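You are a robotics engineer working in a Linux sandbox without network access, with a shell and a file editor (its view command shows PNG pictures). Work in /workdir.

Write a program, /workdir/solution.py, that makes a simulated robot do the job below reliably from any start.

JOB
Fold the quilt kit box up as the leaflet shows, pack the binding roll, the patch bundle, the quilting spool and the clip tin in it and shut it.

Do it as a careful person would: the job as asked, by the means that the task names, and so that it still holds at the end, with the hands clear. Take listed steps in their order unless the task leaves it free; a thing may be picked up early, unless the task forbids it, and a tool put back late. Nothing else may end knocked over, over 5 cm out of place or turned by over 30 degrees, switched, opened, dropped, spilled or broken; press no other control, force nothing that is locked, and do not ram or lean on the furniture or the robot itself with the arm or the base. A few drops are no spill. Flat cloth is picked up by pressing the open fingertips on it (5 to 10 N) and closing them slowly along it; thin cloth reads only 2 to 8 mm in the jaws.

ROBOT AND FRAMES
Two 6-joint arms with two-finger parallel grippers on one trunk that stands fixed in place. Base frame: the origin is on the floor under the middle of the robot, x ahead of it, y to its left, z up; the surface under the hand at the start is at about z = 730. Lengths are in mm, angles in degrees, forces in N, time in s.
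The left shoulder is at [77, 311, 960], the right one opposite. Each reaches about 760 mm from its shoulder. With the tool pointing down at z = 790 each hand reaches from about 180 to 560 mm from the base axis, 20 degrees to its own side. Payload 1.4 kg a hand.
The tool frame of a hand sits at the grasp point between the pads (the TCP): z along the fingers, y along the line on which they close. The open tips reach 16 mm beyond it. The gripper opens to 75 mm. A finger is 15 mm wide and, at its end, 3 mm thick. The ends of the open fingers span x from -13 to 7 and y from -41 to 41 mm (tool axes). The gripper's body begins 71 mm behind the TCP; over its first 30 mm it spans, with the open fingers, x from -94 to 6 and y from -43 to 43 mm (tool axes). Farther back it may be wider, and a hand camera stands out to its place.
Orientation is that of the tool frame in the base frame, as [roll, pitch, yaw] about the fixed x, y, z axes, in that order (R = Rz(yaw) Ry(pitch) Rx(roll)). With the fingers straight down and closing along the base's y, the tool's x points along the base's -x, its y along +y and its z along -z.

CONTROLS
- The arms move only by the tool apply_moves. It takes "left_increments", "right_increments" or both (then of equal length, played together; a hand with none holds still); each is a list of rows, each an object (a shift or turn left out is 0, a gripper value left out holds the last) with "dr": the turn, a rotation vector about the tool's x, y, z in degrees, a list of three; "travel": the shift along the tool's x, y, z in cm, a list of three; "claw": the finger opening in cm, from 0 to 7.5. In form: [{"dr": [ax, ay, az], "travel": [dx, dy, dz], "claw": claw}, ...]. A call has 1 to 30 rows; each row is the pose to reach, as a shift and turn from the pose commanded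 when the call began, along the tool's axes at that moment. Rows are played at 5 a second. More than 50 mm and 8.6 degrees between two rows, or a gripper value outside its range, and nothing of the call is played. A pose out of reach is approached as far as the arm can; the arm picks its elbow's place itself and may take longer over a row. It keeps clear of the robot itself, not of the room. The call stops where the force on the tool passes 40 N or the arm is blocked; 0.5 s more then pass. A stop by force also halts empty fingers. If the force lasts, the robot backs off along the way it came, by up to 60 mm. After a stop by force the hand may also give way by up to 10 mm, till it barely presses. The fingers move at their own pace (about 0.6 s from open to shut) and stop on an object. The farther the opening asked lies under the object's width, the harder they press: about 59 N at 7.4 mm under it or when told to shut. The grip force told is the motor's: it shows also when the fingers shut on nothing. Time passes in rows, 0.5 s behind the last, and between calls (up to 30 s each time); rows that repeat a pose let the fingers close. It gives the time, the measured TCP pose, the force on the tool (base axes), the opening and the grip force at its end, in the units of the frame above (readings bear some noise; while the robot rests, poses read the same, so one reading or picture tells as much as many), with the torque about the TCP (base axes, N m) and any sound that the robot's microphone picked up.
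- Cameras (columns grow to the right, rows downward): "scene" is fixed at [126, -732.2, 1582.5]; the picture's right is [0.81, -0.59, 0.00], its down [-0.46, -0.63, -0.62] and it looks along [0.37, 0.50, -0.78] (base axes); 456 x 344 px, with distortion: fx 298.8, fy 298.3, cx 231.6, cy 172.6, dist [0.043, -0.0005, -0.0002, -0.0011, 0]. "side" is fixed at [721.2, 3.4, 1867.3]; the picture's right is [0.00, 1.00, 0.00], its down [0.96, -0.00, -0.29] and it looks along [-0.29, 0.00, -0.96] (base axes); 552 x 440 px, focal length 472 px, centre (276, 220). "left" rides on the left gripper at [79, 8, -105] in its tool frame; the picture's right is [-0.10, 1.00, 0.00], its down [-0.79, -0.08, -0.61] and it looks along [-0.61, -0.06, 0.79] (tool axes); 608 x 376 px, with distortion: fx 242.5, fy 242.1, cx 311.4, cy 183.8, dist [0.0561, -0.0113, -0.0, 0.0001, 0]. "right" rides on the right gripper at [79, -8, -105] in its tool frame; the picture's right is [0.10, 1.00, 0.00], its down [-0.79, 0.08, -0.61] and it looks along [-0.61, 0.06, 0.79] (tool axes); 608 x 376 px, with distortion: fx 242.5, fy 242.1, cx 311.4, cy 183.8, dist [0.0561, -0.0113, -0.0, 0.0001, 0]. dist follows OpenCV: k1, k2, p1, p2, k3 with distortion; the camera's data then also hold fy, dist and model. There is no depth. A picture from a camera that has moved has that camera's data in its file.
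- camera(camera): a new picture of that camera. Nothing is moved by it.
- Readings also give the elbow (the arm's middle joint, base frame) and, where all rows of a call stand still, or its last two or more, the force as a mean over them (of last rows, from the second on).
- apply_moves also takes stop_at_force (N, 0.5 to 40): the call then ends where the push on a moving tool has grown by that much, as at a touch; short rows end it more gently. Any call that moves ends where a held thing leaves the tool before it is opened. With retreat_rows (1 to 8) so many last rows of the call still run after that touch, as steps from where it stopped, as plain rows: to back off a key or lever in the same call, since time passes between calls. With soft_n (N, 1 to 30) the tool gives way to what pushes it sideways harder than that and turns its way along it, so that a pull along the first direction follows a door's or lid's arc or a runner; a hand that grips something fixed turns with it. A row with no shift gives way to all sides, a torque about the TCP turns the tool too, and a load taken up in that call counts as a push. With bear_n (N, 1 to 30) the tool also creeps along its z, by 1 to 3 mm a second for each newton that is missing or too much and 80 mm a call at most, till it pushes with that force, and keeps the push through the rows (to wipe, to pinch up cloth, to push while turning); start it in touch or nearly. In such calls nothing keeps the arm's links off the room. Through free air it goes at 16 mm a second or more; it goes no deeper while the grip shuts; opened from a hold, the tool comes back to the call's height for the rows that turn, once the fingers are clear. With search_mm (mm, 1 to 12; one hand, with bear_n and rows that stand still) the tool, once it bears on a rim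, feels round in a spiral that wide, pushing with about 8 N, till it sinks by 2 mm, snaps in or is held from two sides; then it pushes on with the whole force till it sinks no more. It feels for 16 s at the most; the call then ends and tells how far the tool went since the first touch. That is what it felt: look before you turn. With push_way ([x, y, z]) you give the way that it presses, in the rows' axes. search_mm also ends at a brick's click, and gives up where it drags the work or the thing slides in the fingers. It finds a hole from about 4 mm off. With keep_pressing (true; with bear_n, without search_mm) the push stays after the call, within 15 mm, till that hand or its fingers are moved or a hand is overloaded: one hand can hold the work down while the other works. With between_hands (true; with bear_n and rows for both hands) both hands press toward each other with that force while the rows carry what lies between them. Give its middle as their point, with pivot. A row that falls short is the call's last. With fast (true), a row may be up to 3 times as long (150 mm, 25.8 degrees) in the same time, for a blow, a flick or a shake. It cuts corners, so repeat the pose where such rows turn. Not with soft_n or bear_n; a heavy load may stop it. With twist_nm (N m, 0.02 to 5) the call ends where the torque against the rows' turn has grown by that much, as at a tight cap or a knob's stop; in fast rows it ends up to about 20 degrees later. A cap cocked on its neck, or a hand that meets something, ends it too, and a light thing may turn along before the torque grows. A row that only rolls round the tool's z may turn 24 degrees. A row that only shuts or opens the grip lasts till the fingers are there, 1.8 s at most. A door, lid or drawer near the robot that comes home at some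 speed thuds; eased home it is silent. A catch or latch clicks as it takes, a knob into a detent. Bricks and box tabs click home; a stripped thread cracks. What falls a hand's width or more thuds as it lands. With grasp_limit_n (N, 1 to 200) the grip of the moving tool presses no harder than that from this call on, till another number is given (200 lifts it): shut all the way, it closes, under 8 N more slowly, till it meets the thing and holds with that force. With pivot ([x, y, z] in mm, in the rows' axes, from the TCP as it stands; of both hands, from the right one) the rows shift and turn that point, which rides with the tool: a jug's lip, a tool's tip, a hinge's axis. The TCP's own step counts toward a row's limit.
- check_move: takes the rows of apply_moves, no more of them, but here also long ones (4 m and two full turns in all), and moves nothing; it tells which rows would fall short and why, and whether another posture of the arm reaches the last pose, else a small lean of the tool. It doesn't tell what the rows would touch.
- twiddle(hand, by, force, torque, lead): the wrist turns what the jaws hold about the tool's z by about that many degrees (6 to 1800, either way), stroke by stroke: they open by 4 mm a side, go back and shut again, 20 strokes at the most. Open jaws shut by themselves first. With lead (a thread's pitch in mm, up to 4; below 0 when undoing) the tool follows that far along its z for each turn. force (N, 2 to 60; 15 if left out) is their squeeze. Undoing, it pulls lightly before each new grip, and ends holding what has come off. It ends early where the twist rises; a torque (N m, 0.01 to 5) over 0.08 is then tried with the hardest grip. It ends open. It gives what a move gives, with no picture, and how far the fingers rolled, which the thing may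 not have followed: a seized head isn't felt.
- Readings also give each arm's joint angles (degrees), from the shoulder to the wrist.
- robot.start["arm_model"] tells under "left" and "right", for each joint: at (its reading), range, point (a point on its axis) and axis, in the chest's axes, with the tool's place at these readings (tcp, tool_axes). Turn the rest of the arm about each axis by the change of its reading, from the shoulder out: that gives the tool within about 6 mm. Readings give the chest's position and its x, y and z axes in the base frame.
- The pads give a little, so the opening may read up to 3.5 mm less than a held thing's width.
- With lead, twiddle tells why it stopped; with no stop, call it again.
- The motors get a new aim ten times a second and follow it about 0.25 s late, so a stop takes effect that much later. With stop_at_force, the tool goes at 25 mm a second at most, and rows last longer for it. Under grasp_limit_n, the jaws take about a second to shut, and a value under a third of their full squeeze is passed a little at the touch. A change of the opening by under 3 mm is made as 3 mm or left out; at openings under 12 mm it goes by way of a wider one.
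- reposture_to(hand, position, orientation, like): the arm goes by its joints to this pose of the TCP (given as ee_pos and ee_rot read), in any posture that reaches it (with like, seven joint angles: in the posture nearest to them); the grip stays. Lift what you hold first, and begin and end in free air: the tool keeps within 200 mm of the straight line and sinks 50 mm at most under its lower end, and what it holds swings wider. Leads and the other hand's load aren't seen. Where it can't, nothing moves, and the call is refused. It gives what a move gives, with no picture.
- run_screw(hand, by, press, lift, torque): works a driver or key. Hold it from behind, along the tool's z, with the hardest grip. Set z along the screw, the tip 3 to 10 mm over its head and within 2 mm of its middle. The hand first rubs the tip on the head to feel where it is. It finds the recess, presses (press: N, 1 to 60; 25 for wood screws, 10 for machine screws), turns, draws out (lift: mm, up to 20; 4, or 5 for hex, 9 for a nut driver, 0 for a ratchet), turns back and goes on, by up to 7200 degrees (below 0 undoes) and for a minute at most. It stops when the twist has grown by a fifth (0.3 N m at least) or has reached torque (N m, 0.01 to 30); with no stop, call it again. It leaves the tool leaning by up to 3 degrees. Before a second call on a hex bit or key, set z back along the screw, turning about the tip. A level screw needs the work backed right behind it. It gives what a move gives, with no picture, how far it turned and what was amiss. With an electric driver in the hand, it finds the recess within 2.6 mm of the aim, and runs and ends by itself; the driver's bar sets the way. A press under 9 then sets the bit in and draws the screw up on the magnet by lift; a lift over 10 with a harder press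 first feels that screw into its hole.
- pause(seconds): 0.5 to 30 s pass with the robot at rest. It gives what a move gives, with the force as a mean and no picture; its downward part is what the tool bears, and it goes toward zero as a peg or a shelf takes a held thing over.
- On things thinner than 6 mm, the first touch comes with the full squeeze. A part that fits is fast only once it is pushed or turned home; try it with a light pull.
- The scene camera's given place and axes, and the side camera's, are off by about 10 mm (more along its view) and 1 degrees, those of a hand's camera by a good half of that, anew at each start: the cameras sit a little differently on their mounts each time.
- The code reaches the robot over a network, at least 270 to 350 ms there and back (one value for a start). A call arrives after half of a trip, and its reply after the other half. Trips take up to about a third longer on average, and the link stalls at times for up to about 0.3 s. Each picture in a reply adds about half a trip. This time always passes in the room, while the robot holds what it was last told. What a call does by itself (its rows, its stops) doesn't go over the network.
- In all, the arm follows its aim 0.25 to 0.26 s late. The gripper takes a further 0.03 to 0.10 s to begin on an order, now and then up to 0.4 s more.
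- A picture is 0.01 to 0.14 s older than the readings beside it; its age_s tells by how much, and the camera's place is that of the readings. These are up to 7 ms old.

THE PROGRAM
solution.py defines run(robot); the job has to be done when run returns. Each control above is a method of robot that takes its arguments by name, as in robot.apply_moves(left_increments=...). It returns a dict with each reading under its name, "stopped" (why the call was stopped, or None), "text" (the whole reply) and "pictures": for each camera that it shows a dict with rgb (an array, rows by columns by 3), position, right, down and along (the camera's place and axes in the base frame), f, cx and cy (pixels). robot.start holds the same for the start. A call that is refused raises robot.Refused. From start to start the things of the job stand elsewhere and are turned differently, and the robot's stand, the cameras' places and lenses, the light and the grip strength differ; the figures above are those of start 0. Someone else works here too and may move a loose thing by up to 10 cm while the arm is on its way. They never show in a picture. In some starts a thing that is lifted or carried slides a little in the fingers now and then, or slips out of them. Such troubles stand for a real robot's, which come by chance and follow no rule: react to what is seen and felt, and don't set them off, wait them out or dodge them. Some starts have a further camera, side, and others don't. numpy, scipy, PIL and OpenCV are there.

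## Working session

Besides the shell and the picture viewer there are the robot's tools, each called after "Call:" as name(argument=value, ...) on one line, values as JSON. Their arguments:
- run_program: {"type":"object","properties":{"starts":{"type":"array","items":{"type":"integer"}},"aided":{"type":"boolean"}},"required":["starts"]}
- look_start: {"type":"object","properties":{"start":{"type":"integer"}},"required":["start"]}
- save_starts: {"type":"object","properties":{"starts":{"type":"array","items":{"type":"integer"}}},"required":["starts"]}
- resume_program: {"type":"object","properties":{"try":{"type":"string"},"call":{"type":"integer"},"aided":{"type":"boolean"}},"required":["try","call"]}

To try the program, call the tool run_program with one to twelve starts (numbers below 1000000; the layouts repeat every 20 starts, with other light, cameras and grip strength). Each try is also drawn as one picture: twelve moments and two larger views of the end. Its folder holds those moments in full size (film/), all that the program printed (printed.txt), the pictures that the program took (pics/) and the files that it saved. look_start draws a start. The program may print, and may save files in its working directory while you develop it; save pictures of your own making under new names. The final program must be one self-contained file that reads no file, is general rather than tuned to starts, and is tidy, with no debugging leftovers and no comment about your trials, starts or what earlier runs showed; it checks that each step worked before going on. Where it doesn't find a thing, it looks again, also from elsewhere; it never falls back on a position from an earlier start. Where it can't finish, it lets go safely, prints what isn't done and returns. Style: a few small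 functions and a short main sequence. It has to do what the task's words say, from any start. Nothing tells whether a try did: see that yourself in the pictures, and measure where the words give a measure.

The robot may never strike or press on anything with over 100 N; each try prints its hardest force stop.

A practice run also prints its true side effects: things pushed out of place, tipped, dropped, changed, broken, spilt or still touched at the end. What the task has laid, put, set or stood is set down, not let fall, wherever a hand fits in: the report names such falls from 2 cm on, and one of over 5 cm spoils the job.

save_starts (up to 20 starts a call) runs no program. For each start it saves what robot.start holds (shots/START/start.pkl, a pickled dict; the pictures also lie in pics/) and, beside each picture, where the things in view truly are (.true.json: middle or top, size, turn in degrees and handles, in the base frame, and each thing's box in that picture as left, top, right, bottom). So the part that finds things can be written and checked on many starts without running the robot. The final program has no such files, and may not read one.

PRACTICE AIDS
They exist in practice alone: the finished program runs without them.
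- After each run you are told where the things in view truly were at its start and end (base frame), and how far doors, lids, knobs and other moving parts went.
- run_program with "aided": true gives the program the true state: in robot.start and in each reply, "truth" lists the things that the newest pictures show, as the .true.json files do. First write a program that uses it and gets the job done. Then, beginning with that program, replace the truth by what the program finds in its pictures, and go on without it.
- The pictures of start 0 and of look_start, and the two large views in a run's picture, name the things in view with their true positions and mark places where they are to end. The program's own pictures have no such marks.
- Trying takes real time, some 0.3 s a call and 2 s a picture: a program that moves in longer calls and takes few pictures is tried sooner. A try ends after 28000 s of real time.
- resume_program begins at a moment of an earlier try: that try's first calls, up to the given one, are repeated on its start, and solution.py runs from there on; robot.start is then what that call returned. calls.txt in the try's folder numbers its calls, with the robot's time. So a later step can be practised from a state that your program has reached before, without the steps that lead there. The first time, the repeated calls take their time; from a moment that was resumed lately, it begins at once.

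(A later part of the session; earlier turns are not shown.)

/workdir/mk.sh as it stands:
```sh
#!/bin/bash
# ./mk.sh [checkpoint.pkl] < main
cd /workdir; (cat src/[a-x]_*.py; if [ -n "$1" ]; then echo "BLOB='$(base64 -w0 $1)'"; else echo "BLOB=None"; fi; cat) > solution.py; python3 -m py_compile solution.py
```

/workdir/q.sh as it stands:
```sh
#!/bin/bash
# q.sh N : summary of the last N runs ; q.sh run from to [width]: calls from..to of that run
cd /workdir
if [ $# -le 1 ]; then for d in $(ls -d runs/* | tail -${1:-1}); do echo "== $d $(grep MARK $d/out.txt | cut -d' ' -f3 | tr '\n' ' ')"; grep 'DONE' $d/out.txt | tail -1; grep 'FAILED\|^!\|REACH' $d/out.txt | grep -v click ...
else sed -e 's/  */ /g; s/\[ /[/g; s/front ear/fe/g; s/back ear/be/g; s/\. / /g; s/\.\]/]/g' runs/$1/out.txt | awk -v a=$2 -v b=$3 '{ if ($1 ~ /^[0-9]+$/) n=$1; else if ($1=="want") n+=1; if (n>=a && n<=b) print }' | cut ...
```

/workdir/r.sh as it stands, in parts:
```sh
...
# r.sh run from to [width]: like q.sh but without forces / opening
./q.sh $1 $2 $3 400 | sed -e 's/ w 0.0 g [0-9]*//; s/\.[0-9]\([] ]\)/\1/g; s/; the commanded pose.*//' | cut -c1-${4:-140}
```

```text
truly, at the end (base frame, mm): quilt kit box middle [358.0, -214.0, 732.0], turned 178.0 degrees; binding roll middle [439.0, 269.0, 753.0], turned 160.0 degrees; quilt kit box inside top [358.0, -216.0, 733.0], turned 178.0 degrees; patch bundle middle [335.0, 175.0, 749.0], turned 164.0 degrees; quilting spool middle [362.0, 269.0, 755.0], turned 160.0 degrees; clip tin middle [409.0, 171.0, 747.0], turned 157.0 degrees; quilt kit box inner wall middle [362.0, -95.0, 801.0], turned to 33.1 degrees (shut 90.0, open 0.0); quilt kit box wall top middle [362.0, -97.0, 774.0], turned to 3.4 degrees (shut 90.0, open 0.0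); quilt kit box right side middle [262.0, -211.0, 757.0], turned to 83.8 degrees (shut 90.0, open 0.0); quilt kit box left side middle [451.0, -218.0, 757.0], turned to 90.9 degrees (shut 90.0, open 0.0); quilt kit box right front ear middle [294.0, -129.0, 760.0], turned to 85.5 degrees (shut 90.0, open 0.0); quilt kit box right back ear middle [284.0, -302.0, 759.0], turned to 69.8 degrees (shut 90.0, open 0.0); quilt kit box left front ear middle [425.0, -136.0, 756.0], turned to 89.3 degrees (shut 90.0, open 0.0); quilt kit box front wall middle [362.0, -115.0, 751.0], turned to 51.8 degrees (shut 90.0, open 0.0); quilt kit box left back ear middle [445.0, -327.0, 756.0], turned to 2.7 degrees (shut 90.0, open 0.0); quilt kit box back wall middle [353.0, -324.0, 732.0], turned to 0.0 degrees (shut 90.0, open 0.0)
truly, parts that move: quilt kit box right side turns from 90 (shut) to 0 (open) degrees: 0 at the start, 0 to 148.4 on the way, 83.8 at the end; quilt kit box right back ear turns from 90 (shut) to 0 (open) degrees: 0 at the start, -29.6 to 136.6 on the way, 69.8 at the end; quilt kit box right front ear turns from 90 (shut) to 0 (open) degrees: -0 at the start, -29.1 to 165.7 on the way, 85.5 at the end; quilt kit box back wall turns from 90 (shut) to 0 (open) degrees: -0 at the start, -0.1 to 0.6 on the way, 0 at the end; quilt kit box right lid wing turns from 90 (shut) to 0 (open) degrees: 0 at the start, 0 to 0.4 on the way, 0.4 at the end; quilt kit box front wall turns from 90 (shut) to 0 (open) degrees: -0 at the start, -0.2 to 91.6 on the way, 51.8 at the end; quilt kit box wall top turns from 90 (shut) to 0 (open) degrees: -0 at the start, -0.3 to 14.7 on the way, 3.4 at the end; quilt kit box lid turns from 90 (shut) to 0 (open) degrees: 0 at the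 start, 0 to 0.2 on the way, -0 at the end
Stopped: the front wall does not lock. Not done: lock the front wall, fold the flaps of the lid, raise the back wall, pack the things, shut the lid.

start 1127: the program ran to its end; ended at 1493 s after 756 calls; force stops 0; side effects: none; picture: runs/125_start1127/film.png
truly, at the start (base frame, mm): quilt kit box middle [414.0, -75.0, 731.0], turned -169.0 degrees; binding roll middle [575.0, 288.0, 753.0], turned 117.0 degrees; quilt kit box inside top [414.0, -77.0, 733.0], turned -169.0 degrees; patch bundle middle [435.0, 288.0, 749.0], turned 121.0 degrees; quilting spool middle [518.0, 339.0, 755.0], turned 117.0 degrees; clip tin middle [487.0, 236.0, 747.0], turned 114.0 degrees; quilt kit box right front ear middle [276.0, 10.0, 731.0], turned to -0.0 degrees (shut 90.0, open 0.0); parts board middle [505.0, 288.0, 734.0], turned 117.0 degrees; quilt kit box right side middle [298.0, -98.0, 731.0], turned to 0.0 degrees (shut 90.0, open 0.0); quilt kit box front wall middle [393.0, 32.0, 731.0], turned to -0.0 degrees (shut 90.0, open 0.0); quilt kit box inner wall middle [382.0, 87.0, 731.0], turned to -0.0 degrees (shut 90.0, open 0.0); quilt kit box wall top middle [387.0, 60.0, 731.0], turned to -0.0 degrees (shut 90.0, open 0.0); quilt kit box right back ear middle [319.0, -205.0, 731.0], turned to 0.0 degrees (shut 90.0, open 0.0); quilt kit box back wall middle [435.0, -182.0, 731.0], turned to -0.0 degrees (shut 90.0, open 0.0); quilt kit box left front ear middle [509.0, 56.0, 731.0], turned to -0.0 degrees (shut 90.0, open 0.0); quilt kit box left side middle [530.0, -52.0, 731.0], turned to 0.0 degrees (shut 90.0, open 0.0)
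truly, at the end (base frame, mm): quilt kit box middle [365.0, -115.0, 731.0], turned 179.0 degrees; binding roll middle [328.0, -156.0, 748.0], turned 77.0 degrees; quilt kit box inside top [365.0, -116.0, 733.0], turned 179.0 degrees; patch bundle middle [401.0, -90.0, 744.0], turned 88.0 degrees; quilting spool middle [398.0, -147.0, 750.0], turned 82.0 degrees; clip tin middle [329.0, -84.0, 742.0], turned -2.0 degrees; quilt kit box lid middle [365.0, -122.0, 780.0], turned to 93.3 degrees (shut 90.0, open 0.0); quilt kit box back wall middle [363.0, -200.0, 757.0], turned to 87.5 degrees (shut 90.0, open 0.0); quilt kit box right back ear middle [297.0, -194.0, 757.0], turned to 89.4 degrees (shut 90.0, open 0.0); quilt kit box left back ear middle [429.0, -197.0, 757.0], turned to 89.4 degrees (shut 90.0, open 0.0); quilt kit box right lid wing middle [276.0, -117.0, 761.0], turned to 89.2 degrees (shut 90.0, open 0.0); quilt kit box left lid wing middle [454.0, -121.0, 761.0], turned to 89.8 degrees (shut 90.0, open 0.0); quilt kit box right side middle [271.0, -112.0, 757.0], turned to 89.8 degrees (shut 90.0, open 0.0); quilt kit box left side middle [459.0, -117.0, 757.0], turned to 89.6 degrees (shut 90.0, open 0.0); quilt kit box wall top middle [367.0, -34.0, 782.0], turned to 83.4 degrees (shut 90.0, open 0.0); quilt kit box lid flap middle [367.0, -42.0, 758.0], turned to 86.4 degrees (shut 90.0, open 0.0)
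truly, parts that move: quilt kit box right front ear turns from 90 (shut) to 0 (open) degrees: -0 at the start, -33.9 to 169.6 on the way, 89.6 at the end; quilt kit box right side turns from 90 (shut) to 0 (open) degrees: 0 at the start, 0 to 149.5 on the way, 89.8 at the end; quilt kit box front wall turns from 90 (shut) to 0 (open) degrees: -0 at the start, -0.2 to 90.6 on the way, 89.5 at the end; quilt kit box inner wall turns from 90 (shut) to 0 (open) degrees: -0 at the start, -0 to 129.6 on the way, 95.7 at the end; quilt kit box wall top turns from 90 (shut) to 0 (open) degrees: -0 at the start, -0.2 to 90.4 on the way, 83.4 at the end; quilt kit box right back ear turns from 90 (shut) to 0 (open) degrees: 0 at the start, -34.4 to 159.4 on the way, 89.4 at the end; quilt kit box back wall turns from 90 (shut) to 0 (open) degrees: -0 at the start, -0.1 to 90.5 on the way, 87.5 at the end; quilt kit box left front ear turns from 90 (shut) to 0 (open) degrees: -0 at the start, -41.3 to 172 on the way, 89.6 at the end
The box is folded, packed and shut.

start 1150: the program ran to its end; ended at 1595 s after 818 calls; force stops 1, the hardest at 40 N; side effects: none; picture: runs/125_start1150/film.png
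truly, at the start (base frame, mm): quilt kit box middle [486.0, -195.0, 731.0], turned -180.0 degrees; binding roll middle [595.0, 198.0, 753.0], turned 142.0 degrees; quilt kit box inside top [486.0, -196.0, 733.0], turned -180.0 degrees; patch bundle middle [468.0, 139.0, 749.0], turned 146.0 degrees; quilting spool middle [522.0, 220.0, 755.0], turned 142.0 degrees; clip tin middle [537.0, 113.0, 747.0], turned 139.0 degrees; quilt kit box right front ear middle [367.0, -85.0, 731.0], turned to -0.0 degrees (shut 90.0, open 0.0); quilt kit box right side middle [367.0, -195.0, 731.0], turned to 0.0 degrees (shut 90.0, open 0.0); quilt kit box front wall middle [486.0, -85.0, 731.0], turned to -0.0 degrees (shut 90.0, open 0.0); quilt kit box wall top middle [486.0, -57.0, 731.0], turned to -0.0 degrees (shut 90.0, open 0.0); quilt kit box inner wall middle [485.0, -29.0, 731.0], turned to -0.0 degrees (shut 90.0, open 0.0); quilt kit box right back ear middle [368.0, -304.0, 731.0], turned to 0.0 degrees (shut 90.0, open 0.0); quilt kit box back wall middle [486.0, -304.0, 731.0], turned to -0.0 degrees (shut 90.0, open 0.0); quilt kit box left front ear middle [604.0, -84.0, 731.0], turned to -0.0 degrees (shut 90.0, open 0.0); quilt kit box left side middle [605.0, -194.0, 731.0], turned to 0.0 degrees (shut 90.0, open 0.0); quilt kit box right lid wing middle [378.0, -412.0, 731.0], turned to 0.0 degrees (shut 90.0, open 0.0)
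truly, at the end (base frame, mm): quilt kit box middle [354.0, -92.0, 731.0], turned -176.0 degrees; binding roll middle [331.0, -106.0, 748.0], turned 107.0 degrees; quilt kit box inside top [354.0, -93.0, 733.0], turned -176.0 degrees; patch bundle middle [402.0, -42.0, 744.0], turned 94.0 degrees; quilting spool middle [391.0, -109.0, 750.0], turned 114.0 degrees; clip tin middle [326.0, -50.0, 742.0], turned 4.0 degrees; quilt kit box back wall middle [360.0, -177.0, 757.0], turned to 87.1 degrees (shut 90.0, open 0.0); quilt kit box lid middle [354.0, -99.0, 788.0], turned to 88.4 degrees (shut 90.0, open 0.0); quilt kit box left back ear middle [425.0, -168.0, 757.0], turned to 89.4 degrees (shut 90.0, open 0.0); quilt kit box right back ear middle [294.0, -177.0, 756.0], turned to 89.5 degrees (shut 90.0, open 0.0); quilt kit box left lid wing middle [443.0, -88.0, 769.0], turned to 89.2 degrees (shut 90.0, open 0.0); quilt kit box right lid wing middle [265.0, -101.0, 769.0], turned to 89.1 degrees (shut 90.0, open 0.0); quilt kit box left side middle [447.0, -85.0, 757.0], turned to 89.6 degrees (shut 90.0, open 0.0); quilt kit box right side middle [261.0, -98.0, 757.0], turned to 90.5 degrees (shut 90.0, open 0.0); quilt kit box wall top middle [348.0, -11.0, 782.0], turned to 81.1 degrees (shut 90.0, open 0.0); quilt kit box lid flap middle [349.0, -19.0, 773.0], turned to 90.1 degrees (shut 90.0, open 0.0)
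truly, parts that move: quilt kit box right front ear turns from 90 (shut) to 0 (open) degrees: -0 at the start, -33.7 to 171.6 on the way, 89.6 at the end; quilt kit box right side turns from 90 (shut) to 0 (open) degrees: 0 at the start, 0 to 149.4 on the way, 90.5 at the end; quilt kit box front wall turns from 90 (shut) to 0 (open) degrees: -0 at the start, -0.1 to 90.6 on the way, 89.5 at the end; quilt kit box wall top turns from 90 (shut) to 0 (open) degrees: -0 at the start, -0.2 to 89.6 on the way, 81.1 at the end; quilt kit box inner wall turns from 90 (shut) to 0 (open) degrees: -0 at the start, -0 to 127.8 on the way, 98 at the end; quilt kit box right back ear turns from 90 (shut) to 0 (open) degrees: 0 at the start, -34.2 to 172 on the way, 89.5 at the end; quilt kit box back wall turns from 90 (shut) to 0 (open) degrees: -0 at the start, -0.1 to 90.5 on the way, 87.1 at the end; quilt kit box left front ear turns from 90 (shut) to 0 (open) degrees: -0 at the start, -41.1 to 172 on the way, 89.6 at the end
The box is folded, packed and shut.

start 1173: the program ran to its end; ended at 1434 s after 738 calls; force stops 0; side effects: none; picture: runs/125_start1173/film.png
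truly, at the start (base frame, mm): quilt kit box middle [462.0, -176.0, 731.0], turned -170.0 degrees; binding roll middle [388.0, 179.0, 753.0], turned -98.0 degrees; quilt kit box inside top [462.0, -178.0, 733.0], turned -170.0 degrees; patch bundle middle [502.0, 98.0, 749.0], turned -94.0 degrees; quilting spool middle [405.0, 104.0, 755.0], turned -98.0 degrees; clip tin middle [490.0, 170.0, 747.0], turned -101.0 degrees; quilt kit box right side middle [345.0, -196.0, 731.0], turned to 0.0 degrees (shut 90.0, open 0.0); quilt kit box right front ear middle [326.0, -88.0, 731.0], turned to -0.0 degrees (shut 90.0, open 0.0); quilt kit box right back ear middle [363.0, -303.0, 731.0], turned to 0.0 degrees (shut 90.0, open 0.0); quilt kit box front wall middle [443.0, -68.0, 731.0], turned to -0.0 degrees (shut 90.0, open 0.0); quilt kit box back wall middle [480.0, -284.0, 731.0], turned to -0.0 degrees (shut 90.0, open 0.0); quilt kit box wall top middle [438.0, -40.0, 731.0], turned to -0.0 degrees (shut 90.0, open 0.0); quilt kit box inner wall middle [434.0, -13.0, 731.0], turned to -0.0 degrees (shut 90.0, open 0.0); quilt kit box right lid wing middle [392.0, -408.0, 731.0], turned to 0.0 degrees (shut 90.0, open 0.0); quilt kit box left side middle [579.0, -156.0, 731.0], turned to 0.0 degrees (shut 90.0, open 0.0); quilt kit box lid middle [498.0, -386.0, 731.0], turned to 0.0 degrees (shut 90.0, open 0.0)
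truly, at the end (base frame, mm): quilt kit box middle [376.0, -111.0, 731.0], turned 177.0 degrees; binding roll middle [335.0, -145.0, 748.0], turned -135.0 degrees; quilt kit box inside top [376.0, -113.0, 733.0], turned 177.0 degrees; patch bundle middle [413.0, -79.0, 744.0], turned -93.0 degrees; quilting spool middle [410.0, -145.0, 750.0], turned -129.0 degrees; clip tin middle [343.0, -82.0, 742.0], turned 177.0 degrees; quilt kit box lid middle [376.0, -118.0, 781.0], turned to 93.1 degrees (shut 90.0, open 0.0); quilt kit box back wall middle [372.0, -196.0, 757.0], turned to 87.5 degrees (shut 90.0, open 0.0); quilt kit box left back ear middle [438.0, -195.0, 756.0], turned to 90.1 degrees (shut 90.0, open 0.0); quilt kit box right back ear middle [308.0, -189.0, 756.0], turned to 90.0 degrees (shut 90.0, open 0.0); quilt kit box left lid wing middle [465.0, -119.0, 761.0], turned to 89.3 degrees (shut 90.0, open 0.0); quilt kit box right lid wing middle [287.0, -111.0, 761.0], turned to 89.8 degrees (shut 90.0, open 0.0); quilt kit box left side middle [469.0, -115.0, 757.0], turned to 91.2 degrees (shut 90.0, open 0.0); quilt kit box right side middle [283.0, -107.0, 757.0], turned to 90.7 degrees (shut 90.0, open 0.0); quilt kit box wall top middle [380.0, -30.0, 782.0], turned to 82.6 degrees (shut 90.0, open 0.0); quilt kit box lid flap middle [380.0, -39.0, 759.0], turned to 86.6 degrees (shut 90.0, open 0.0)
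truly, parts that move: quilt kit box right side turns from 90 (shut) to 0 (open) degrees: 0 at the start, 0 to 149.1 on the way, 90.7 at the end; quilt kit box right front ear turns from 90 (shut) to 0 (open) degrees: -0 at the start, -32.1 to 170.2 on the way, 89.6 at the end; quilt kit box right back ear turns from 90 (shut) to 0 (open) degrees: 0 at the start, -32.6 to 170 on the way, 90 at the end; quilt kit box front wall turns from 90 (shut) to 0 (open) degrees: -0 at the start, -0.1 to 90.6 on the way, 89.5 at the end; quilt kit box back wall turns from 90 (shut) to 0 (open) degrees: -0 at the start, -0.3 to 90.5 on the way, 87.5 at the end; quilt kit box wall top turns from 90 (shut) to 0 (open) degrees: -0 at the start, -0.3 to 89.8 on the way, 82.6 at the end; quilt kit box inner wall turns from 90 (shut) to 0 (open) degrees: -0 at the start, -0 to 128.8 on the way, 96.6 at the end; quilt kit box right lid wing turns from 90 (shut) to 0 (open) degrees: 0 at the start, 0 to 150.6 on the way, 89.8 at the end
The box is folded, packed and shut.

start 1197: the program ran to its end; ended at 1536 s after 740 calls; force stops 0; side effects: none; picture: runs/125_start1197/film.png
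truly, at the start (base frame, mm): quilt kit box middle [397.0, -224.0, 731.0], turned 143.0 degrees; binding roll middle [422.0, 139.0, 753.0], turned -15.0 degrees; quilt kit box inside top [396.0, -226.0, 733.0], turned 143.0 degrees; patch bundle middle [516.0, 242.0, 749.0], turned -11.0 degrees; quilting spool middle [498.0, 147.0, 755.0], turned -15.0 degrees; clip tin middle [442.0, 239.0, 747.0], turned -18.0 degrees; quilt kit box right side middle [302.0, -153.0, 731.0], turned to 0.0 degrees (shut 90.0, open 0.0); quilt kit box right front ear middle [369.0, -65.0, 731.0], turned to -0.0 degrees (shut 90.0, open 0.0); quilt kit box front wall middle [463.0, -137.0, 731.0], turned to -0.0 degrees (shut 90.0, open 0.0); quilt kit box right back ear middle [237.0, -239.0, 731.0], turned to 0.0 degrees (shut 90.0, open 0.0); quilt kit box wall top middle [480.0, -114.0, 731.0], turned to -0.0 degrees (shut 90.0, open 0.0); quilt kit box inner wall middle [497.0, -92.0, 731.0], turned to -0.0 degrees (shut 90.0, open 0.0); quilt kit box back wall middle [331.0, -311.0, 731.0], turned to -0.0 degrees (shut 90.0, open 0.0); quilt kit box left side middle [491.0, -296.0, 731.0], turned to 0.0 degrees (shut 90.0, open 0.0); quilt kit box right lid wing middle [180.0, -331.0, 731.0], turned to 0.0 degrees (shut 90.0, open 0.0); quilt kit box left front ear middle [558.0, -208.0, 731.0], turned to -0.0 degrees (shut 90.0, open 0.0)
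truly, at the end (base frame, mm): quilt kit box middle [357.0, -136.0, 731.0], turned 179.0 degrees; binding roll middle [315.0, -166.0, 748.0], turned -47.0 degrees; quilt kit box inside top [357.0, -137.0, 733.0], turned 179.0 degrees; patch bundle middle [391.0, -107.0, 744.0], turned -91.0 degrees; quilting spool middle [380.0, -170.0, 750.0], turned -45.0 degrees; clip tin middle [320.0, -108.0, 742.0], turned 180.0 degrees; quilt kit box lid middle [357.0, -143.0, 780.0], turned to 93.2 degrees (shut 90.0, open 0.0); quilt kit box back wall middle [356.0, -221.0, 757.0], turned to 87.7 degrees (shut 90.0, open 0.0); quilt kit box right back ear middle [290.0, -215.0, 757.0], turned to 90.6 degrees (shut 90.0, open 0.0); quilt kit box left back ear middle [421.0, -217.0, 757.0], turned to 90.7 degrees (shut 90.0, open 0.0); quilt kit box right lid wing middle [268.0, -138.0, 761.0], turned to 90.0 degrees (shut 90.0, open 0.0); quilt kit box left lid wing middle [446.0, -141.0, 761.0], turned to 89.4 degrees (shut 90.0, open 0.0); quilt kit box left side middle [451.0, -137.0, 757.0], turned to 89.9 degrees (shut 90.0, open 0.0); quilt kit box right side middle [263.0, -134.0, 757.0], turned to 89.4 degrees (shut 90.0, open 0.0); quilt kit box wall top middle [359.0, -55.0, 782.0], turned to 79.9 degrees (shut 90.0, open 0.0); quilt kit box lid flap middle [358.0, -63.0, 759.0], turned to 86.6 degrees (shut 90.0, open 0.0)
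truly, parts that move: quilt kit box right side turns from 90 (shut) to 0 (open) degrees: 0 at the start, 0 to 149.7 on the way, 89.4 at the end; quilt kit box right front ear turns from 90 (shut) to 0 (open) degrees: -0 at the start, -34.9 to 170.5 on the way, 89.6 at the end; quilt kit box front wall turns from 90 (shut) to 0 (open) degrees: -0 at the start, -0.1 to 90.6 on the way, 89.5 at the end; quilt kit box right back ear turns from 90 (shut) to 0 (open) degrees: 0 at the start, -35.4 to 171 on the way, 90.6 at the end; quilt kit box wall top turns from 90 (shut) to 0 (open) degrees: -0 at the start, -0.3 to 89.6 on the way, 79.9 at the end; quilt kit box inner wall turns from 90 (shut) to 0 (open) degrees: -0 at the start, -0 to 128.2 on the way, 99.1 at the end; quilt kit box back wall turns from 90 (shut) to 0 (open) degrees: -0 at the start, -1.8 to 90.5 on the way, 87.7 at the end; quilt kit box left side turns from 90 (shut) to 0 (open) degrees: 0 at the start, 0 to 151.5 on the way, 89.9 at the end
The box is folded, packed and shut.
```

```bash
cd /workdir; sed -n 200,203p runs/125_start1106/calls.txt | cut -c1-200; grep -n -i "stop\|force" runs/125_start1106/calls.txt | head -5 | cut -c1-200; echo 'def main(w): steps(w)' | ./mk.sh
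```

```text
200 427.9 s apply_moves
201 429.4 s apply_moves
202 430.8 s apply_moves
203 432.7 s apply_moves
```

Call:
run_program(starts=[1021,1106,1150], aided=true)

```text
start 1021: the program ran to its end; ended at 1568 s after 822 calls; force stops 0; side effects: none; picture: runs/126_start1021/film.png
truly, at the start (base frame, mm): quilt kit box middle [365.0, -74.0, 731.0], turned -171.0 degrees; binding roll middle [280.0, 193.0, 753.0], turned -12.0 degrees; quilt kit box inside top [365.0, -75.0, 733.0], turned -171.0 degrees; patch bundle middle [368.0, 301.0, 749.0], turned -8.0 degrees; quilting spool middle [356.0, 205.0, 755.0], turned -12.0 degrees; clip tin middle [295.0, 294.0, 747.0], turned -15.0 degrees; quilt kit box right front ear middle [230.0, 15.0, 731.0], turned to -0.0 degrees (shut 90.0, open 0.0); parts board middle [324.0, 247.0, 734.0], turned -12.0 degrees; quilt kit box right side middle [248.0, -93.0, 731.0], turned to 0.0 degrees (shut 90.0, open 0.0); quilt kit box front wall middle [347.0, 34.0, 731.0], turned to -0.0 degrees (shut 90.0, open 0.0); quilt kit box wall top middle [342.0, 62.0, 731.0], turned to -0.0 degrees (shut 90.0, open 0.0); quilt kit box inner wall middle [338.0, 90.0, 731.0], turned to -0.0 degrees (shut 90.0, open 0.0); quilt kit box right back ear middle [266.0, -200.0, 731.0], turned to 0.0 degrees (shut 90.0, open 0.0); quilt kit box back wall middle [383.0, -181.0, 731.0], turned to -0.0 degrees (shut 90.0, open 0.0); quilt kit box left front ear middle [464.0, 54.0, 731.0], turned to -0.0 degrees (shut 90.0, open 0.0); quilt kit box left side middle [482.0, -54.0, 731.0], turned to 0.0 degrees (shut 90.0, open 0.0)
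truly, at the end (base frame, mm): quilt kit box middle [355.0, -116.0, 732.0], turned 179.0 degrees; binding roll middle [280.0, 193.0, 753.0], turned -11.0 degrees; quilt kit box inside top [355.0, -118.0, 733.0], turned 179.0 degrees; patch bundle middle [367.0, 302.0, 749.0], turned -7.0 degrees; quilting spool middle [356.0, 205.0, 755.0], turned -11.0 degrees; clip tin middle [294.0, 294.0, 747.0], turned -14.0 degrees; quilt kit box wall top middle [357.0, -35.0, 782.0], turned to 79.0 degrees (shut 90.0, open 0.0); quilt kit box front wall middle [357.0, -32.0, 757.0], turned to 89.5 degrees (shut 90.0, open 0.0); quilt kit box inner wall middle [357.0, -39.0, 758.0], turned to 100.1 degrees (shut 90.0, open 0.0); quilt kit box left front ear middle [421.0, -37.0, 756.0], turned to 89.6 degrees (shut 90.0, open 0.0); parts board middle [324.0, 248.0, 734.0], turned -11.0 degrees; quilt kit box left side middle [448.0, -118.0, 757.0], turned to 90.8 degrees (shut 90.0, open 0.0); quilt kit box right side middle [262.0, -114.0, 757.0], turned to 91.2 degrees (shut 90.0, open 0.0); quilt kit box left back ear middle [419.0, -193.0, 756.0], turned to 100.1 degrees (shut 90.0, open 0.0); quilt kit box right back ear middle [288.0, -191.0, 756.0], turned to 99.0 degrees (shut 90.0, open 0.0); quilt kit box back wall middle [352.0, -225.0, 731.0], turned to -0.0 degrees (shut 90.0, open 0.0)
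truly, parts that move: quilt kit box right front ear turns from 90 (shut) to 0 (open) degrees: -0 at the start, -33.7 to 170.7 on the way, 89.6 at the end; quilt kit box right side turns from 90 (shut) to 0 (open) degrees: 0 at the start, 0 to 149.4 on the way, 91.2 at the end; quilt kit box front wall turns from 90 (shut) to 0 (open) degrees: -0 at the start, -0.2 to 90.6 on the way, 89.5 at the end; quilt kit box wall top turns from 90 (shut) to 0 (open) degrees: -0 at the start, -0.2 to 90.1 on the way, 79 at the end; quilt kit box inner wall turns from 90 (shut) to 0 (open) degrees: -0 at the start, -0 to 128 on the way, 100.1 at the end; quilt kit box right back ear turns from 90 (shut) to 0 (open) degrees: 0 at the start, -34.2 to 172 on the way, 99 at the end; quilt kit box back wall turns from 90 (shut) to 0 (open) degrees: -0 at the start, -0.3 to 0.6 on the way, -0 at the end; quilt kit box left front ear turns from 90 (shut) to 0 (open) degrees: -0 at the start, -42.1 to 172 on the way, 89.6 at the end
FAILED it does not stay folded at back

start 1106: the program ran to its end; ended at 1522 s after 765 calls; force stops 0; side effects: none; picture: runs/126_start1106/film.png
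truly, at the start (base frame, mm): quilt kit box middle [449.0, -127.0, 731.0], turned 148.0 degrees; binding roll middle [439.0, 269.0, 753.0], turned 160.0 degrees; quilt kit box inside top [448.0, -129.0, 733.0], turned 148.0 degrees; patch bundle middle [335.0, 175.0, 749.0], turned 164.0 degrees; quilting spool middle [362.0, 269.0, 755.0], turned 160.0 degrees; clip tin middle [409.0, 171.0, 747.0], turned 157.0 degrees; quilt kit box right side middle [348.0, -64.0, 731.0], turned to 0.0 degrees (shut 90.0, open 0.0); quilt kit box right back ear middle [291.0, -156.0, 731.0], turned to 0.0 degrees (shut 90.0, open 0.0); quilt kit box right front ear middle [407.0, 29.0, 731.0], turned to -0.0 degrees (shut 90.0, open 0.0); parts board middle [387.0, 222.0, 734.0], turned 160.0 degrees; quilt kit box back wall middle [390.0, -220.0, 731.0], turned to -0.0 degrees (shut 90.0, open 0.0); quilt kit box right lid wing middle [242.0, -252.0, 731.0], turned to 0.0 degrees (shut 90.0, open 0.0); quilt kit box front wall middle [507.0, -35.0, 731.0], turned to -0.0 degrees (shut 90.0, open 0.0); quilt kit box wall top middle [522.0, -11.0, 731.0], turned to -0.0 degrees (shut 90.0, open 0.0); quilt kit box lid middle [335.0, -308.0, 731.0], turned to 0.0 degrees (shut 90.0, open 0.0); quilt kit box inner wall middle [537.0, 13.0, 731.0], turned to -0.0 degrees (shut 90.0, open 0.0)
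truly, at the end (base frame, mm): quilt kit box middle [385.0, -124.0, 731.0], turned 177.0 degrees; binding roll middle [345.0, -155.0, 748.0], turned 128.0 degrees; quilt kit box inside top [384.0, -125.0, 733.0], turned 177.0 degrees; patch bundle middle [421.0, -97.0, 744.0], turned 177.0 degrees; quilting spool middle [400.0, -159.0, 750.0], turned 124.0 degrees; clip tin middle [347.0, -96.0, 742.0], turned 176.0 degrees; quilt kit box lid middle [384.0, -131.0, 780.0], turned to 93.3 degrees (shut 90.0, open 0.0); quilt kit box back wall middle [380.0, -209.0, 757.0], turned to 87.5 degrees (shut 90.0, open 0.0); quilt kit box right back ear middle [315.0, -201.0, 756.0], turned to 89.9 degrees (shut 90.0, open 0.0); quilt kit box left back ear middle [445.0, -208.0, 756.0], turned to 90.0 degrees (shut 90.0, open 0.0); quilt kit box right lid wing middle [295.0, -123.0, 761.0], turned to 89.7 degrees (shut 90.0, open 0.0); quilt kit box left lid wing middle [473.0, -132.0, 761.0], turned to 89.6 degrees (shut 90.0, open 0.0); quilt kit box left side middle [477.0, -129.0, 757.0], turned to 91.4 degrees (shut 90.0, open 0.0); quilt kit box right side middle [291.0, -119.0, 757.0], turned to 90.4 degrees (shut 90.0, open 0.0); quilt kit box wall top middle [389.0, -43.0, 782.0], turned to 83.1 degrees (shut 90.0, open 0.0); quilt kit box lid flap middle [388.0, -51.0, 758.0], turned to 86.4 degrees (shut 90.0, open 0.0)
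truly, parts that move: quilt kit box right side turns from 90 (shut) to 0 (open) degrees: 0 at the start, 0 to 148.8 on the way, 90.4 at the end; quilt kit box right back ear turns from 90 (shut) to 0 (open) degrees: 0 at the start, -31.5 to 171.9 on the way, 89.9 at the end; quilt kit box right front ear turns from 90 (shut) to 0 (open) degrees: -0 at the start, -31 to 167.8 on the way, 89.6 at the end; quilt kit box back wall turns from 90 (shut) to 0 (open) degrees: -0 at the start, -1.1 to 90.5 on the way, 87.5 at the end; quilt kit box right lid wing turns from 90 (shut) to 0 (open) degrees: 0 at the start, 0 to 150.3 on the way, 89.7 at the end; quilt kit box front wall turns from 90 (shut) to 0 (open) degrees: -0 at the start, -0.1 to 90.6 on the way, 89.5 at the end; quilt kit box wall top turns from 90 (shut) to 0 (open) degrees: -0 at the start, -0.3 to 89.7 on the way, 83.1 at the end; quilt kit box lid turns from 90 (shut) to 0 (open) degrees: 0 at the start, -0.9 to 93.3 on the way, 93.3 at the end

start 1150: the program ran to its end; ended at 1540 s after 777 calls; force stops 1, the hardest at 40 N; side effects: none; picture: runs/126_start1150/film.png
truly, at the start (base frame, mm): quilt kit box middle [486.0, -195.0, 731.0], turned -180.0 degrees; binding roll middle [595.0, 198.0, 753.0], turned 142.0 degrees; quilt kit box inside top [486.0, -196.0, 733.0], turned -180.0 degrees; patch bundle middle [468.0, 139.0, 749.0], turned 146.0 degrees; quilting spool middle [522.0, 220.0, 755.0], turned 142.0 degrees; clip tin middle [537.0, 113.0, 747.0], turned 139.0 degrees; quilt kit box right front ear middle [367.0, -85.0, 731.0], turned to -0.0 degrees (shut 90.0, open 0.0); quilt kit box right side middle [367.0, -195.0, 731.0], turned to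 0.0 degrees (shut 90.0, open 0.0); quilt kit box front wall middle [486.0, -85.0, 731.0], turned to -0.0 degrees (shut 90.0, open 0.0); quilt kit box wall top middle [486.0, -57.0, 731.0], turned to -0.0 degrees (shut 90.0, open 0.0); quilt kit box inner wall middle [485.0, -29.0, 731.0], turned to -0.0 degrees (shut 90.0, open 0.0); quilt kit box right back ear middle [368.0, -304.0, 731.0], turned to 0.0 degrees (shut 90.0, open 0.0); quilt kit box back wall middle [486.0, -304.0, 731.0], turned to -0.0 degrees (shut 90.0, open 0.0); quilt kit box left front ear middle [604.0, -84.0, 731.0], turned to -0.0 degrees (shut 90.0, open 0.0); quilt kit box left side middle [605.0, -194.0, 731.0], turned to 0.0 degrees (shut 90.0, open 0.0); quilt kit box right lid wing middle [378.0, -412.0, 731.0], turned to 0.0 degrees (shut 90.0, open 0.0)
truly, at the end (base frame, mm): quilt kit box middle [369.0, -113.0, 731.0], turned 178.0 degrees; binding roll middle [330.0, -142.0, 748.0], turned 110.0 degrees; quilt kit box inside top [369.0, -114.0, 733.0], turned 178.0 degrees; patch bundle middle [405.0, -82.0, 744.0], turned 88.0 degrees; quilting spool middle [401.0, -144.0, 750.0], turned 117.0 degrees; clip tin middle [332.0, -81.0, 742.0], turned -2.0 degrees; quilt kit box lid middle [369.0, -120.0, 781.0], turned to 92.9 degrees (shut 90.0, open 0.0); quilt kit box back wall middle [366.0, -198.0, 757.0], turned to 87.5 degrees (shut 90.0, open 0.0); quilt kit box left back ear middle [432.0, -196.0, 757.0], turned to 89.7 degrees (shut 90.0, open 0.0); quilt kit box right back ear middle [301.0, -191.0, 756.0], turned to 89.9 degrees (shut 90.0, open 0.0); quilt kit box left lid wing middle [459.0, -120.0, 761.0], turned to 88.9 degrees (shut 90.0, open 0.0); quilt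 kit box right lid wing middle [280.0, -113.0, 761.0], turned to 89.5 degrees (shut 90.0, open 0.0); quilt kit box left side middle [463.0, -116.0, 757.0], turned to 90.0 degrees (shut 90.0, open 0.0); quilt kit box right side middle [276.0, -109.0, 757.0], turned to 90.5 degrees (shut 90.0, open 0.0); quilt kit box wall top middle [372.0, -32.0, 782.0], turned to 82.8 degrees (shut 90.0, open 0.0); quilt kit box lid flap middle [372.0, -40.0, 760.0], turned to 86.8 degrees (shut 90.0, open 0.0)
truly, parts that move: quilt kit box right front ear turns from 90 (shut) to 0 (open) degrees: -0 at the start, -30.9 to 168.8 on the way, 89.6 at the end; quilt kit box right side turns from 90 (shut) to 0 (open) degrees: 0 at the start, 0 to 148.8 on the way, 90.5 at the end; quilt kit box front wall turns from 90 (shut) to 0 (open) degrees: -0 at the start, -0.1 to 90.6 on the way, 89.5 at the end; quilt kit box wall top turns from 90 (shut) to 0 (open) degrees: -0 at the start, -0.2 to 89.9 on the way, 82.8 at the end; quilt kit box inner wall turns from 90 (shut) to 0 (open) degrees: -0 at the start, -0 to 126.7 on the way, 96.4 at the end; quilt kit box right back ear turns from 90 (shut) to 0 (open) degrees: 0 at the start, -31.4 to 172 on the way, 89.9 at the end; quilt kit box back wall turns from 90 (shut) to 0 (open) degrees: -0 at the start, -0.2 to 90.5 on the way, 87.5 at the end; quilt kit box left front ear turns from 90 (shut) to 0 (open) degrees: -0 at the start, -38.5 to 172 on the way, 89.6 at the end
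```

```bash
cd /workdir && a=$(grep 'MARK 4' runs/126_start1021/out.txt | cut -d' ' -f3); grep -a "DONE fold_lid" runs/126_start1021/out.txt;  ./q.sh 126_start1021 $((a-1)) $((a+62)) 125 | grep -v " ear r"; for r in runs/126* runs/124_start1[1458]; do echo $r; grep -a "back ear[+-] r" $r/out.txt | sed -n '1,2p;6,7p' | sed -e 's/  */ /g; s/\[ /[/g; s/ w 0.0 g [0-9]*//; s/\.[0-9]*//g; s/back ear/be/g' | cut -c1-90; done
```

```text
DONE fold_lid_flaps front=89 top=87 inner=92 tuck=56 side-=89 fear-=90 bear-=74 wing-=89 side+=91 fear+=90 bear+=68 wing+=90
552 look r 89 0 [362.5 -146.6 0.3] moved [-4 9.9 0.2] d [-1.2 3.2 0.7] tuck=53(56) be-=63(74) be+=55(68)
short of [] [53]
DONE fold_lid_flaps front=89 top=87 inner=92 tuck=56 side-=89 fear-=90 bear-=74 wing-=89 side+=91 fear+=90 bear+=68 wing+=90
MARK 4 553
556 view 
559 view s[3,10,0] 3.1 r[2,6,0] 1.9 b[-2,-14,0] 8.2
limit 131.1007275958978
565 wall l [-58.2 78.6 22.6] F [-3 5 1] w 8.8 g 33 inner=94 d [-1.2 2.2 0.7] 
569 shifted l [-61.3 77.6 22.5] F [0 0 3] w 8.8 g 32 d [-7.2 -0.4 -0.1] 
! 570 left ["left hand out of reach, approached as far as the arm can: row 1 (row 1: the arm would meet the robot's body; sho
573 look r 161 0 [356.7 -116.3 -0.6] moved [-5.8 -1.3 -0.6] d [-1.5 1.9 0.7] inner=90(94) tuck=53(56) be-=63(74) be+=57(68)
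604 wing r [85.4 -224.7 27.4] F [-1 -1 -4] w 0.0 g 0 wing+=70 d [1.5 5.9 1.6] 
605 lid 8.160358081531873 r [92.3 -217.3 49.1] F [4 -0 -2] w 0.0 g 0 d [1.5 5.9 1.6] 
606 lid 19.14031332134039 r [87.9 -204.8 72.9] F [-0 -0 -2] w 0.0 g 0 d [1.5 6.9 1.6] 
607 lid 30.120268561148904 r [87.6 -190.9 94.7] F [0 0 -3] w 0.0 g 0 d [1.5 6.9 1.6] 
608 lid 41.10022380095742 r [89.7 -169.7 115.7] F [2 1 -4] w 0.0 g 0 d [1.5 6.9 1.6] 
609 lid 52.08017904076594 r [90.2 -147.6 132.8] F [-7 -0 -1] w 0.0 g 0 d [1.5 6.9 1.6] 
610 lid 63.06013428057446 r [87.3 -123 137 ] F [-7 -2 -1] w 0.0 g 0 d [1.5 6.9 1.6] 
611 lid 74.04008952038296 r [88.5 -95.6 143.8] F [-8 -4 -0] w 0.0 g 0 d [1.5 6.9 1.6] 
612 lid 85.02004476019148 r [88 -69.5 142.3] F [-7 -4 -0] w 0.0 g 0 d [1.5 6.9 1.6] 
613 lid 96.0 r [87.1 -41 134.9] F [-8 -6 -1] w 0.0 g 0 d [1.5 6.9 1.6] 
614 lid 75 r [82.5 -97.4 151.6] F [6 4 1] w 0.0 g 0 d [1.5 6.9 1.6] 
615 lid 55 r [80.8 -148.5 134.7] F [7 3 -0] w 0.0 g 0 d [1.5 6.9 1.6] 
runs/126_start1021
224 be+ r [92 -124 12] F [8 -2 -2] w 0 g 0 side+=92 be+=15 d [-1 1 0] 
225 be+ r [75 -118 15] F [9 -3 -4] w 0 g 0 be+=42 d [-1 1 0] 
235 be- r [-95 -130 15 ] F [-5 0 2] w 0 g 0 be-=11 d [-1 0 0] 
236 be- r [-74 -123 19] F [-5 -1 2] w 0 g 0 be-=33 d [-1 0 0] 
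runs/126_start1106
206 be+ r [94 -123 12] F [10 -3 -3] be+=14 d [2 2 -0] 
207 be+ r [73 -117 14] F [10 -3 -3] be+=41 d [2 2 -0] 
215 be- r [-97 -129 15] F [-6 1 2] be-=9 d [2 2 -0] 
216 be- r [-74 -122 20] F [-5 1 1] be-=34 d [2 2 -0] 
runs/126_start1150
220 be+ r [91 -127 12 ] F [10 -3 -4] side+=91 be+=15 d [-7 -2 -0 ] 
221 be+ r [71 -120 16] F [9 -3 -3] be+=42 d [-7 -2 -0 ] 
229 be- r [-95 -129 14] F [-5 -0 2] be-=10 d [-6 -3 -0 ] 
230 be- r [-73 -123 20] F [-6 0 1] be-=34 d [-6 -3 -0 ] 
runs/124_start11
232 be+ r [95 -124 13] F [10 -3 -2] w 0 g 0 be+=12 d [-0 -1 -0] 
233 be+ r [74 -118 14] F [9 -5 -4] w 0 g 0 be+=41 d [-0 -1 -0] 
241 be- r [-94 -131 15] F [-5 2 2] w 0 g 0 be-=10 d [-0 -1 -0] 
242 be- r [-74 -124 19] F [-6 2 1] w 0 g 0 be-=33 d [-0 -1 -0] 
runs/124_start14
227 be+ r [96 -126 14] F [9 -2 -2] be+=10 d [2 0 -0] 
228 be+ r [75 -118 16] F [9 -3 -2] be+=38 d [2 0 -0] 
236 be- r [-94 -130 16] F [-4 1 2] be-=10 d [3 -0 -0] 
237 be- r [-74 -122 20] F [-6 0 2] be-=33 d [3 -0 -0] 
runs/124_start15
192 be+ r [94 -126 15] F [8 -3 -3] side+=92 be+=11 d [8 -4 -1] 
193 be+ r [75 -119 18] F [10 -3 -4] be+=39 d [8 -4 -1] 
201 be- r [-94 -130 16] F [-4 0 2] be-=10 d [8 -4 -1] 
202 be- r [-74 -123 19] F [-6 0 2] be-=32 d [8 -4 -1] 
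runs/124_start18
205 be+ r [94 -125 11] F [8 -2 -3] be+=15 d [3 -4 -0] 
206 be+ r [74 -118 15] F [9 -3 -3] be+=42 d [3 -4 -0] 
214 be- r [-94 -132 14] F [-4 1 2] be-=8 d [3 -4 -0] 
215 be- r [-74 -123 20 ] F [-6 1 2] be-=31 d [3 -4 -0] 
```

```bash
cd /workdir && for r in 125_start1021 125_start1106; do grep camera runs/$r/calls.txt | cut -d' ' -f1 | tr '\n' ' '; echo; ls runs/$r/pics/*.png | xargs -n1 basename | sed 's/.png//; s/ight//; s/eft//' | tr '\n' ' '; echo; done; ls runs/125_start1021/film | head -20 | tr '\n' ' '; cat runs/125_start1021/pics/$(ls runs/125_start1021/pics | grep json | sed -n 20p) | tr -d ' \n' | cut -c1-400
```

```text
7 10 15 18 21 24 27 43 46 57 68 80 94 97 110 123 136 149 166 169 182 195 200 203 206 209 240 262 283 321 402 405 408 422 432 442 453 468 471 484 497 510 525 528 541 554 573 576 579 590 641 654 706 717 769 779 831 
000_l 000_r 000_scene 000_side 008_l 012_l 018_r 022_r 026_r 030_r 034_r 054_r 059_r 074_r 088_r 103_r 121_r 124_r 139_r 154_r 169_r 183_r 202_r 206_r 220_r 234_r 239_l 243_l 246_l 249_l 282_r 306_r 328_r 368_r 454_r 457_l 460_l 475_r 485_r 496_r 507_r 523_r 527_r 540_r 554_r 567_r 583_r 586_r 599_r 613_r 633_r 636_l 639_l 650_r 702_r 716_r 769_r 780_r 833_r 843_r 897_r 
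7 12 15 18 21 24 27 40 52 63 82 85 98 111 124 138 155 158 171 182 187 190 193 196 227 249 289 318 349 382 415 
000_l 000_r 000_scene 000_side 008_l 014_r 018_r 022_r 026_r 030_r 034_r 051_r 067_r 082_r 105_r 109_r 124_r 139_r 154_r 170_r 189_r 193_r 207_r 219_r 224_l 228_l 231_l 234_l 267_r 291_r 333_r 364_r 396_r 431_r 465_r 
00_0s.png 01_51s.png 02_96s.png 03_137s.png 04_230s.png 05_377s.png 06_580s.png 07_759s.png 08_940s.png 09_1111s.png 10_1369s.png 11_1604s.png {"position":[495.7,-304.6,921.9],"right":[-0.9979,-0.0441,0.0471],"down":[-0.007,0.8007,0.599],"along":[-0.064,0.5974,-0.7994],"f":242.5,"cx":311.4,"cy":183.8,"fy":242.1,"dist":[0.0561,-0.0113,-0.0,0.0001,0],"model":"radial","age_s":0.042}
```

```bash
cd /workdir && python3 - <<'E'
import cv2,numpy as np
ims=[cv2.imread(f'runs/125_start{p}.png') for p in('1021/pics/282_right','1021/pics/306_right','1106/pics/267_right','1106/pics/291_right','1106/pics/333_right','1106/pics/364_right')]
cv2.imwrite('m.jpg',np.vstack([np.hstack(ims[:2]),np.hstack(ims[2:4]),np.hstack(ims[4:])]))
E
```

```text
(no output)
```

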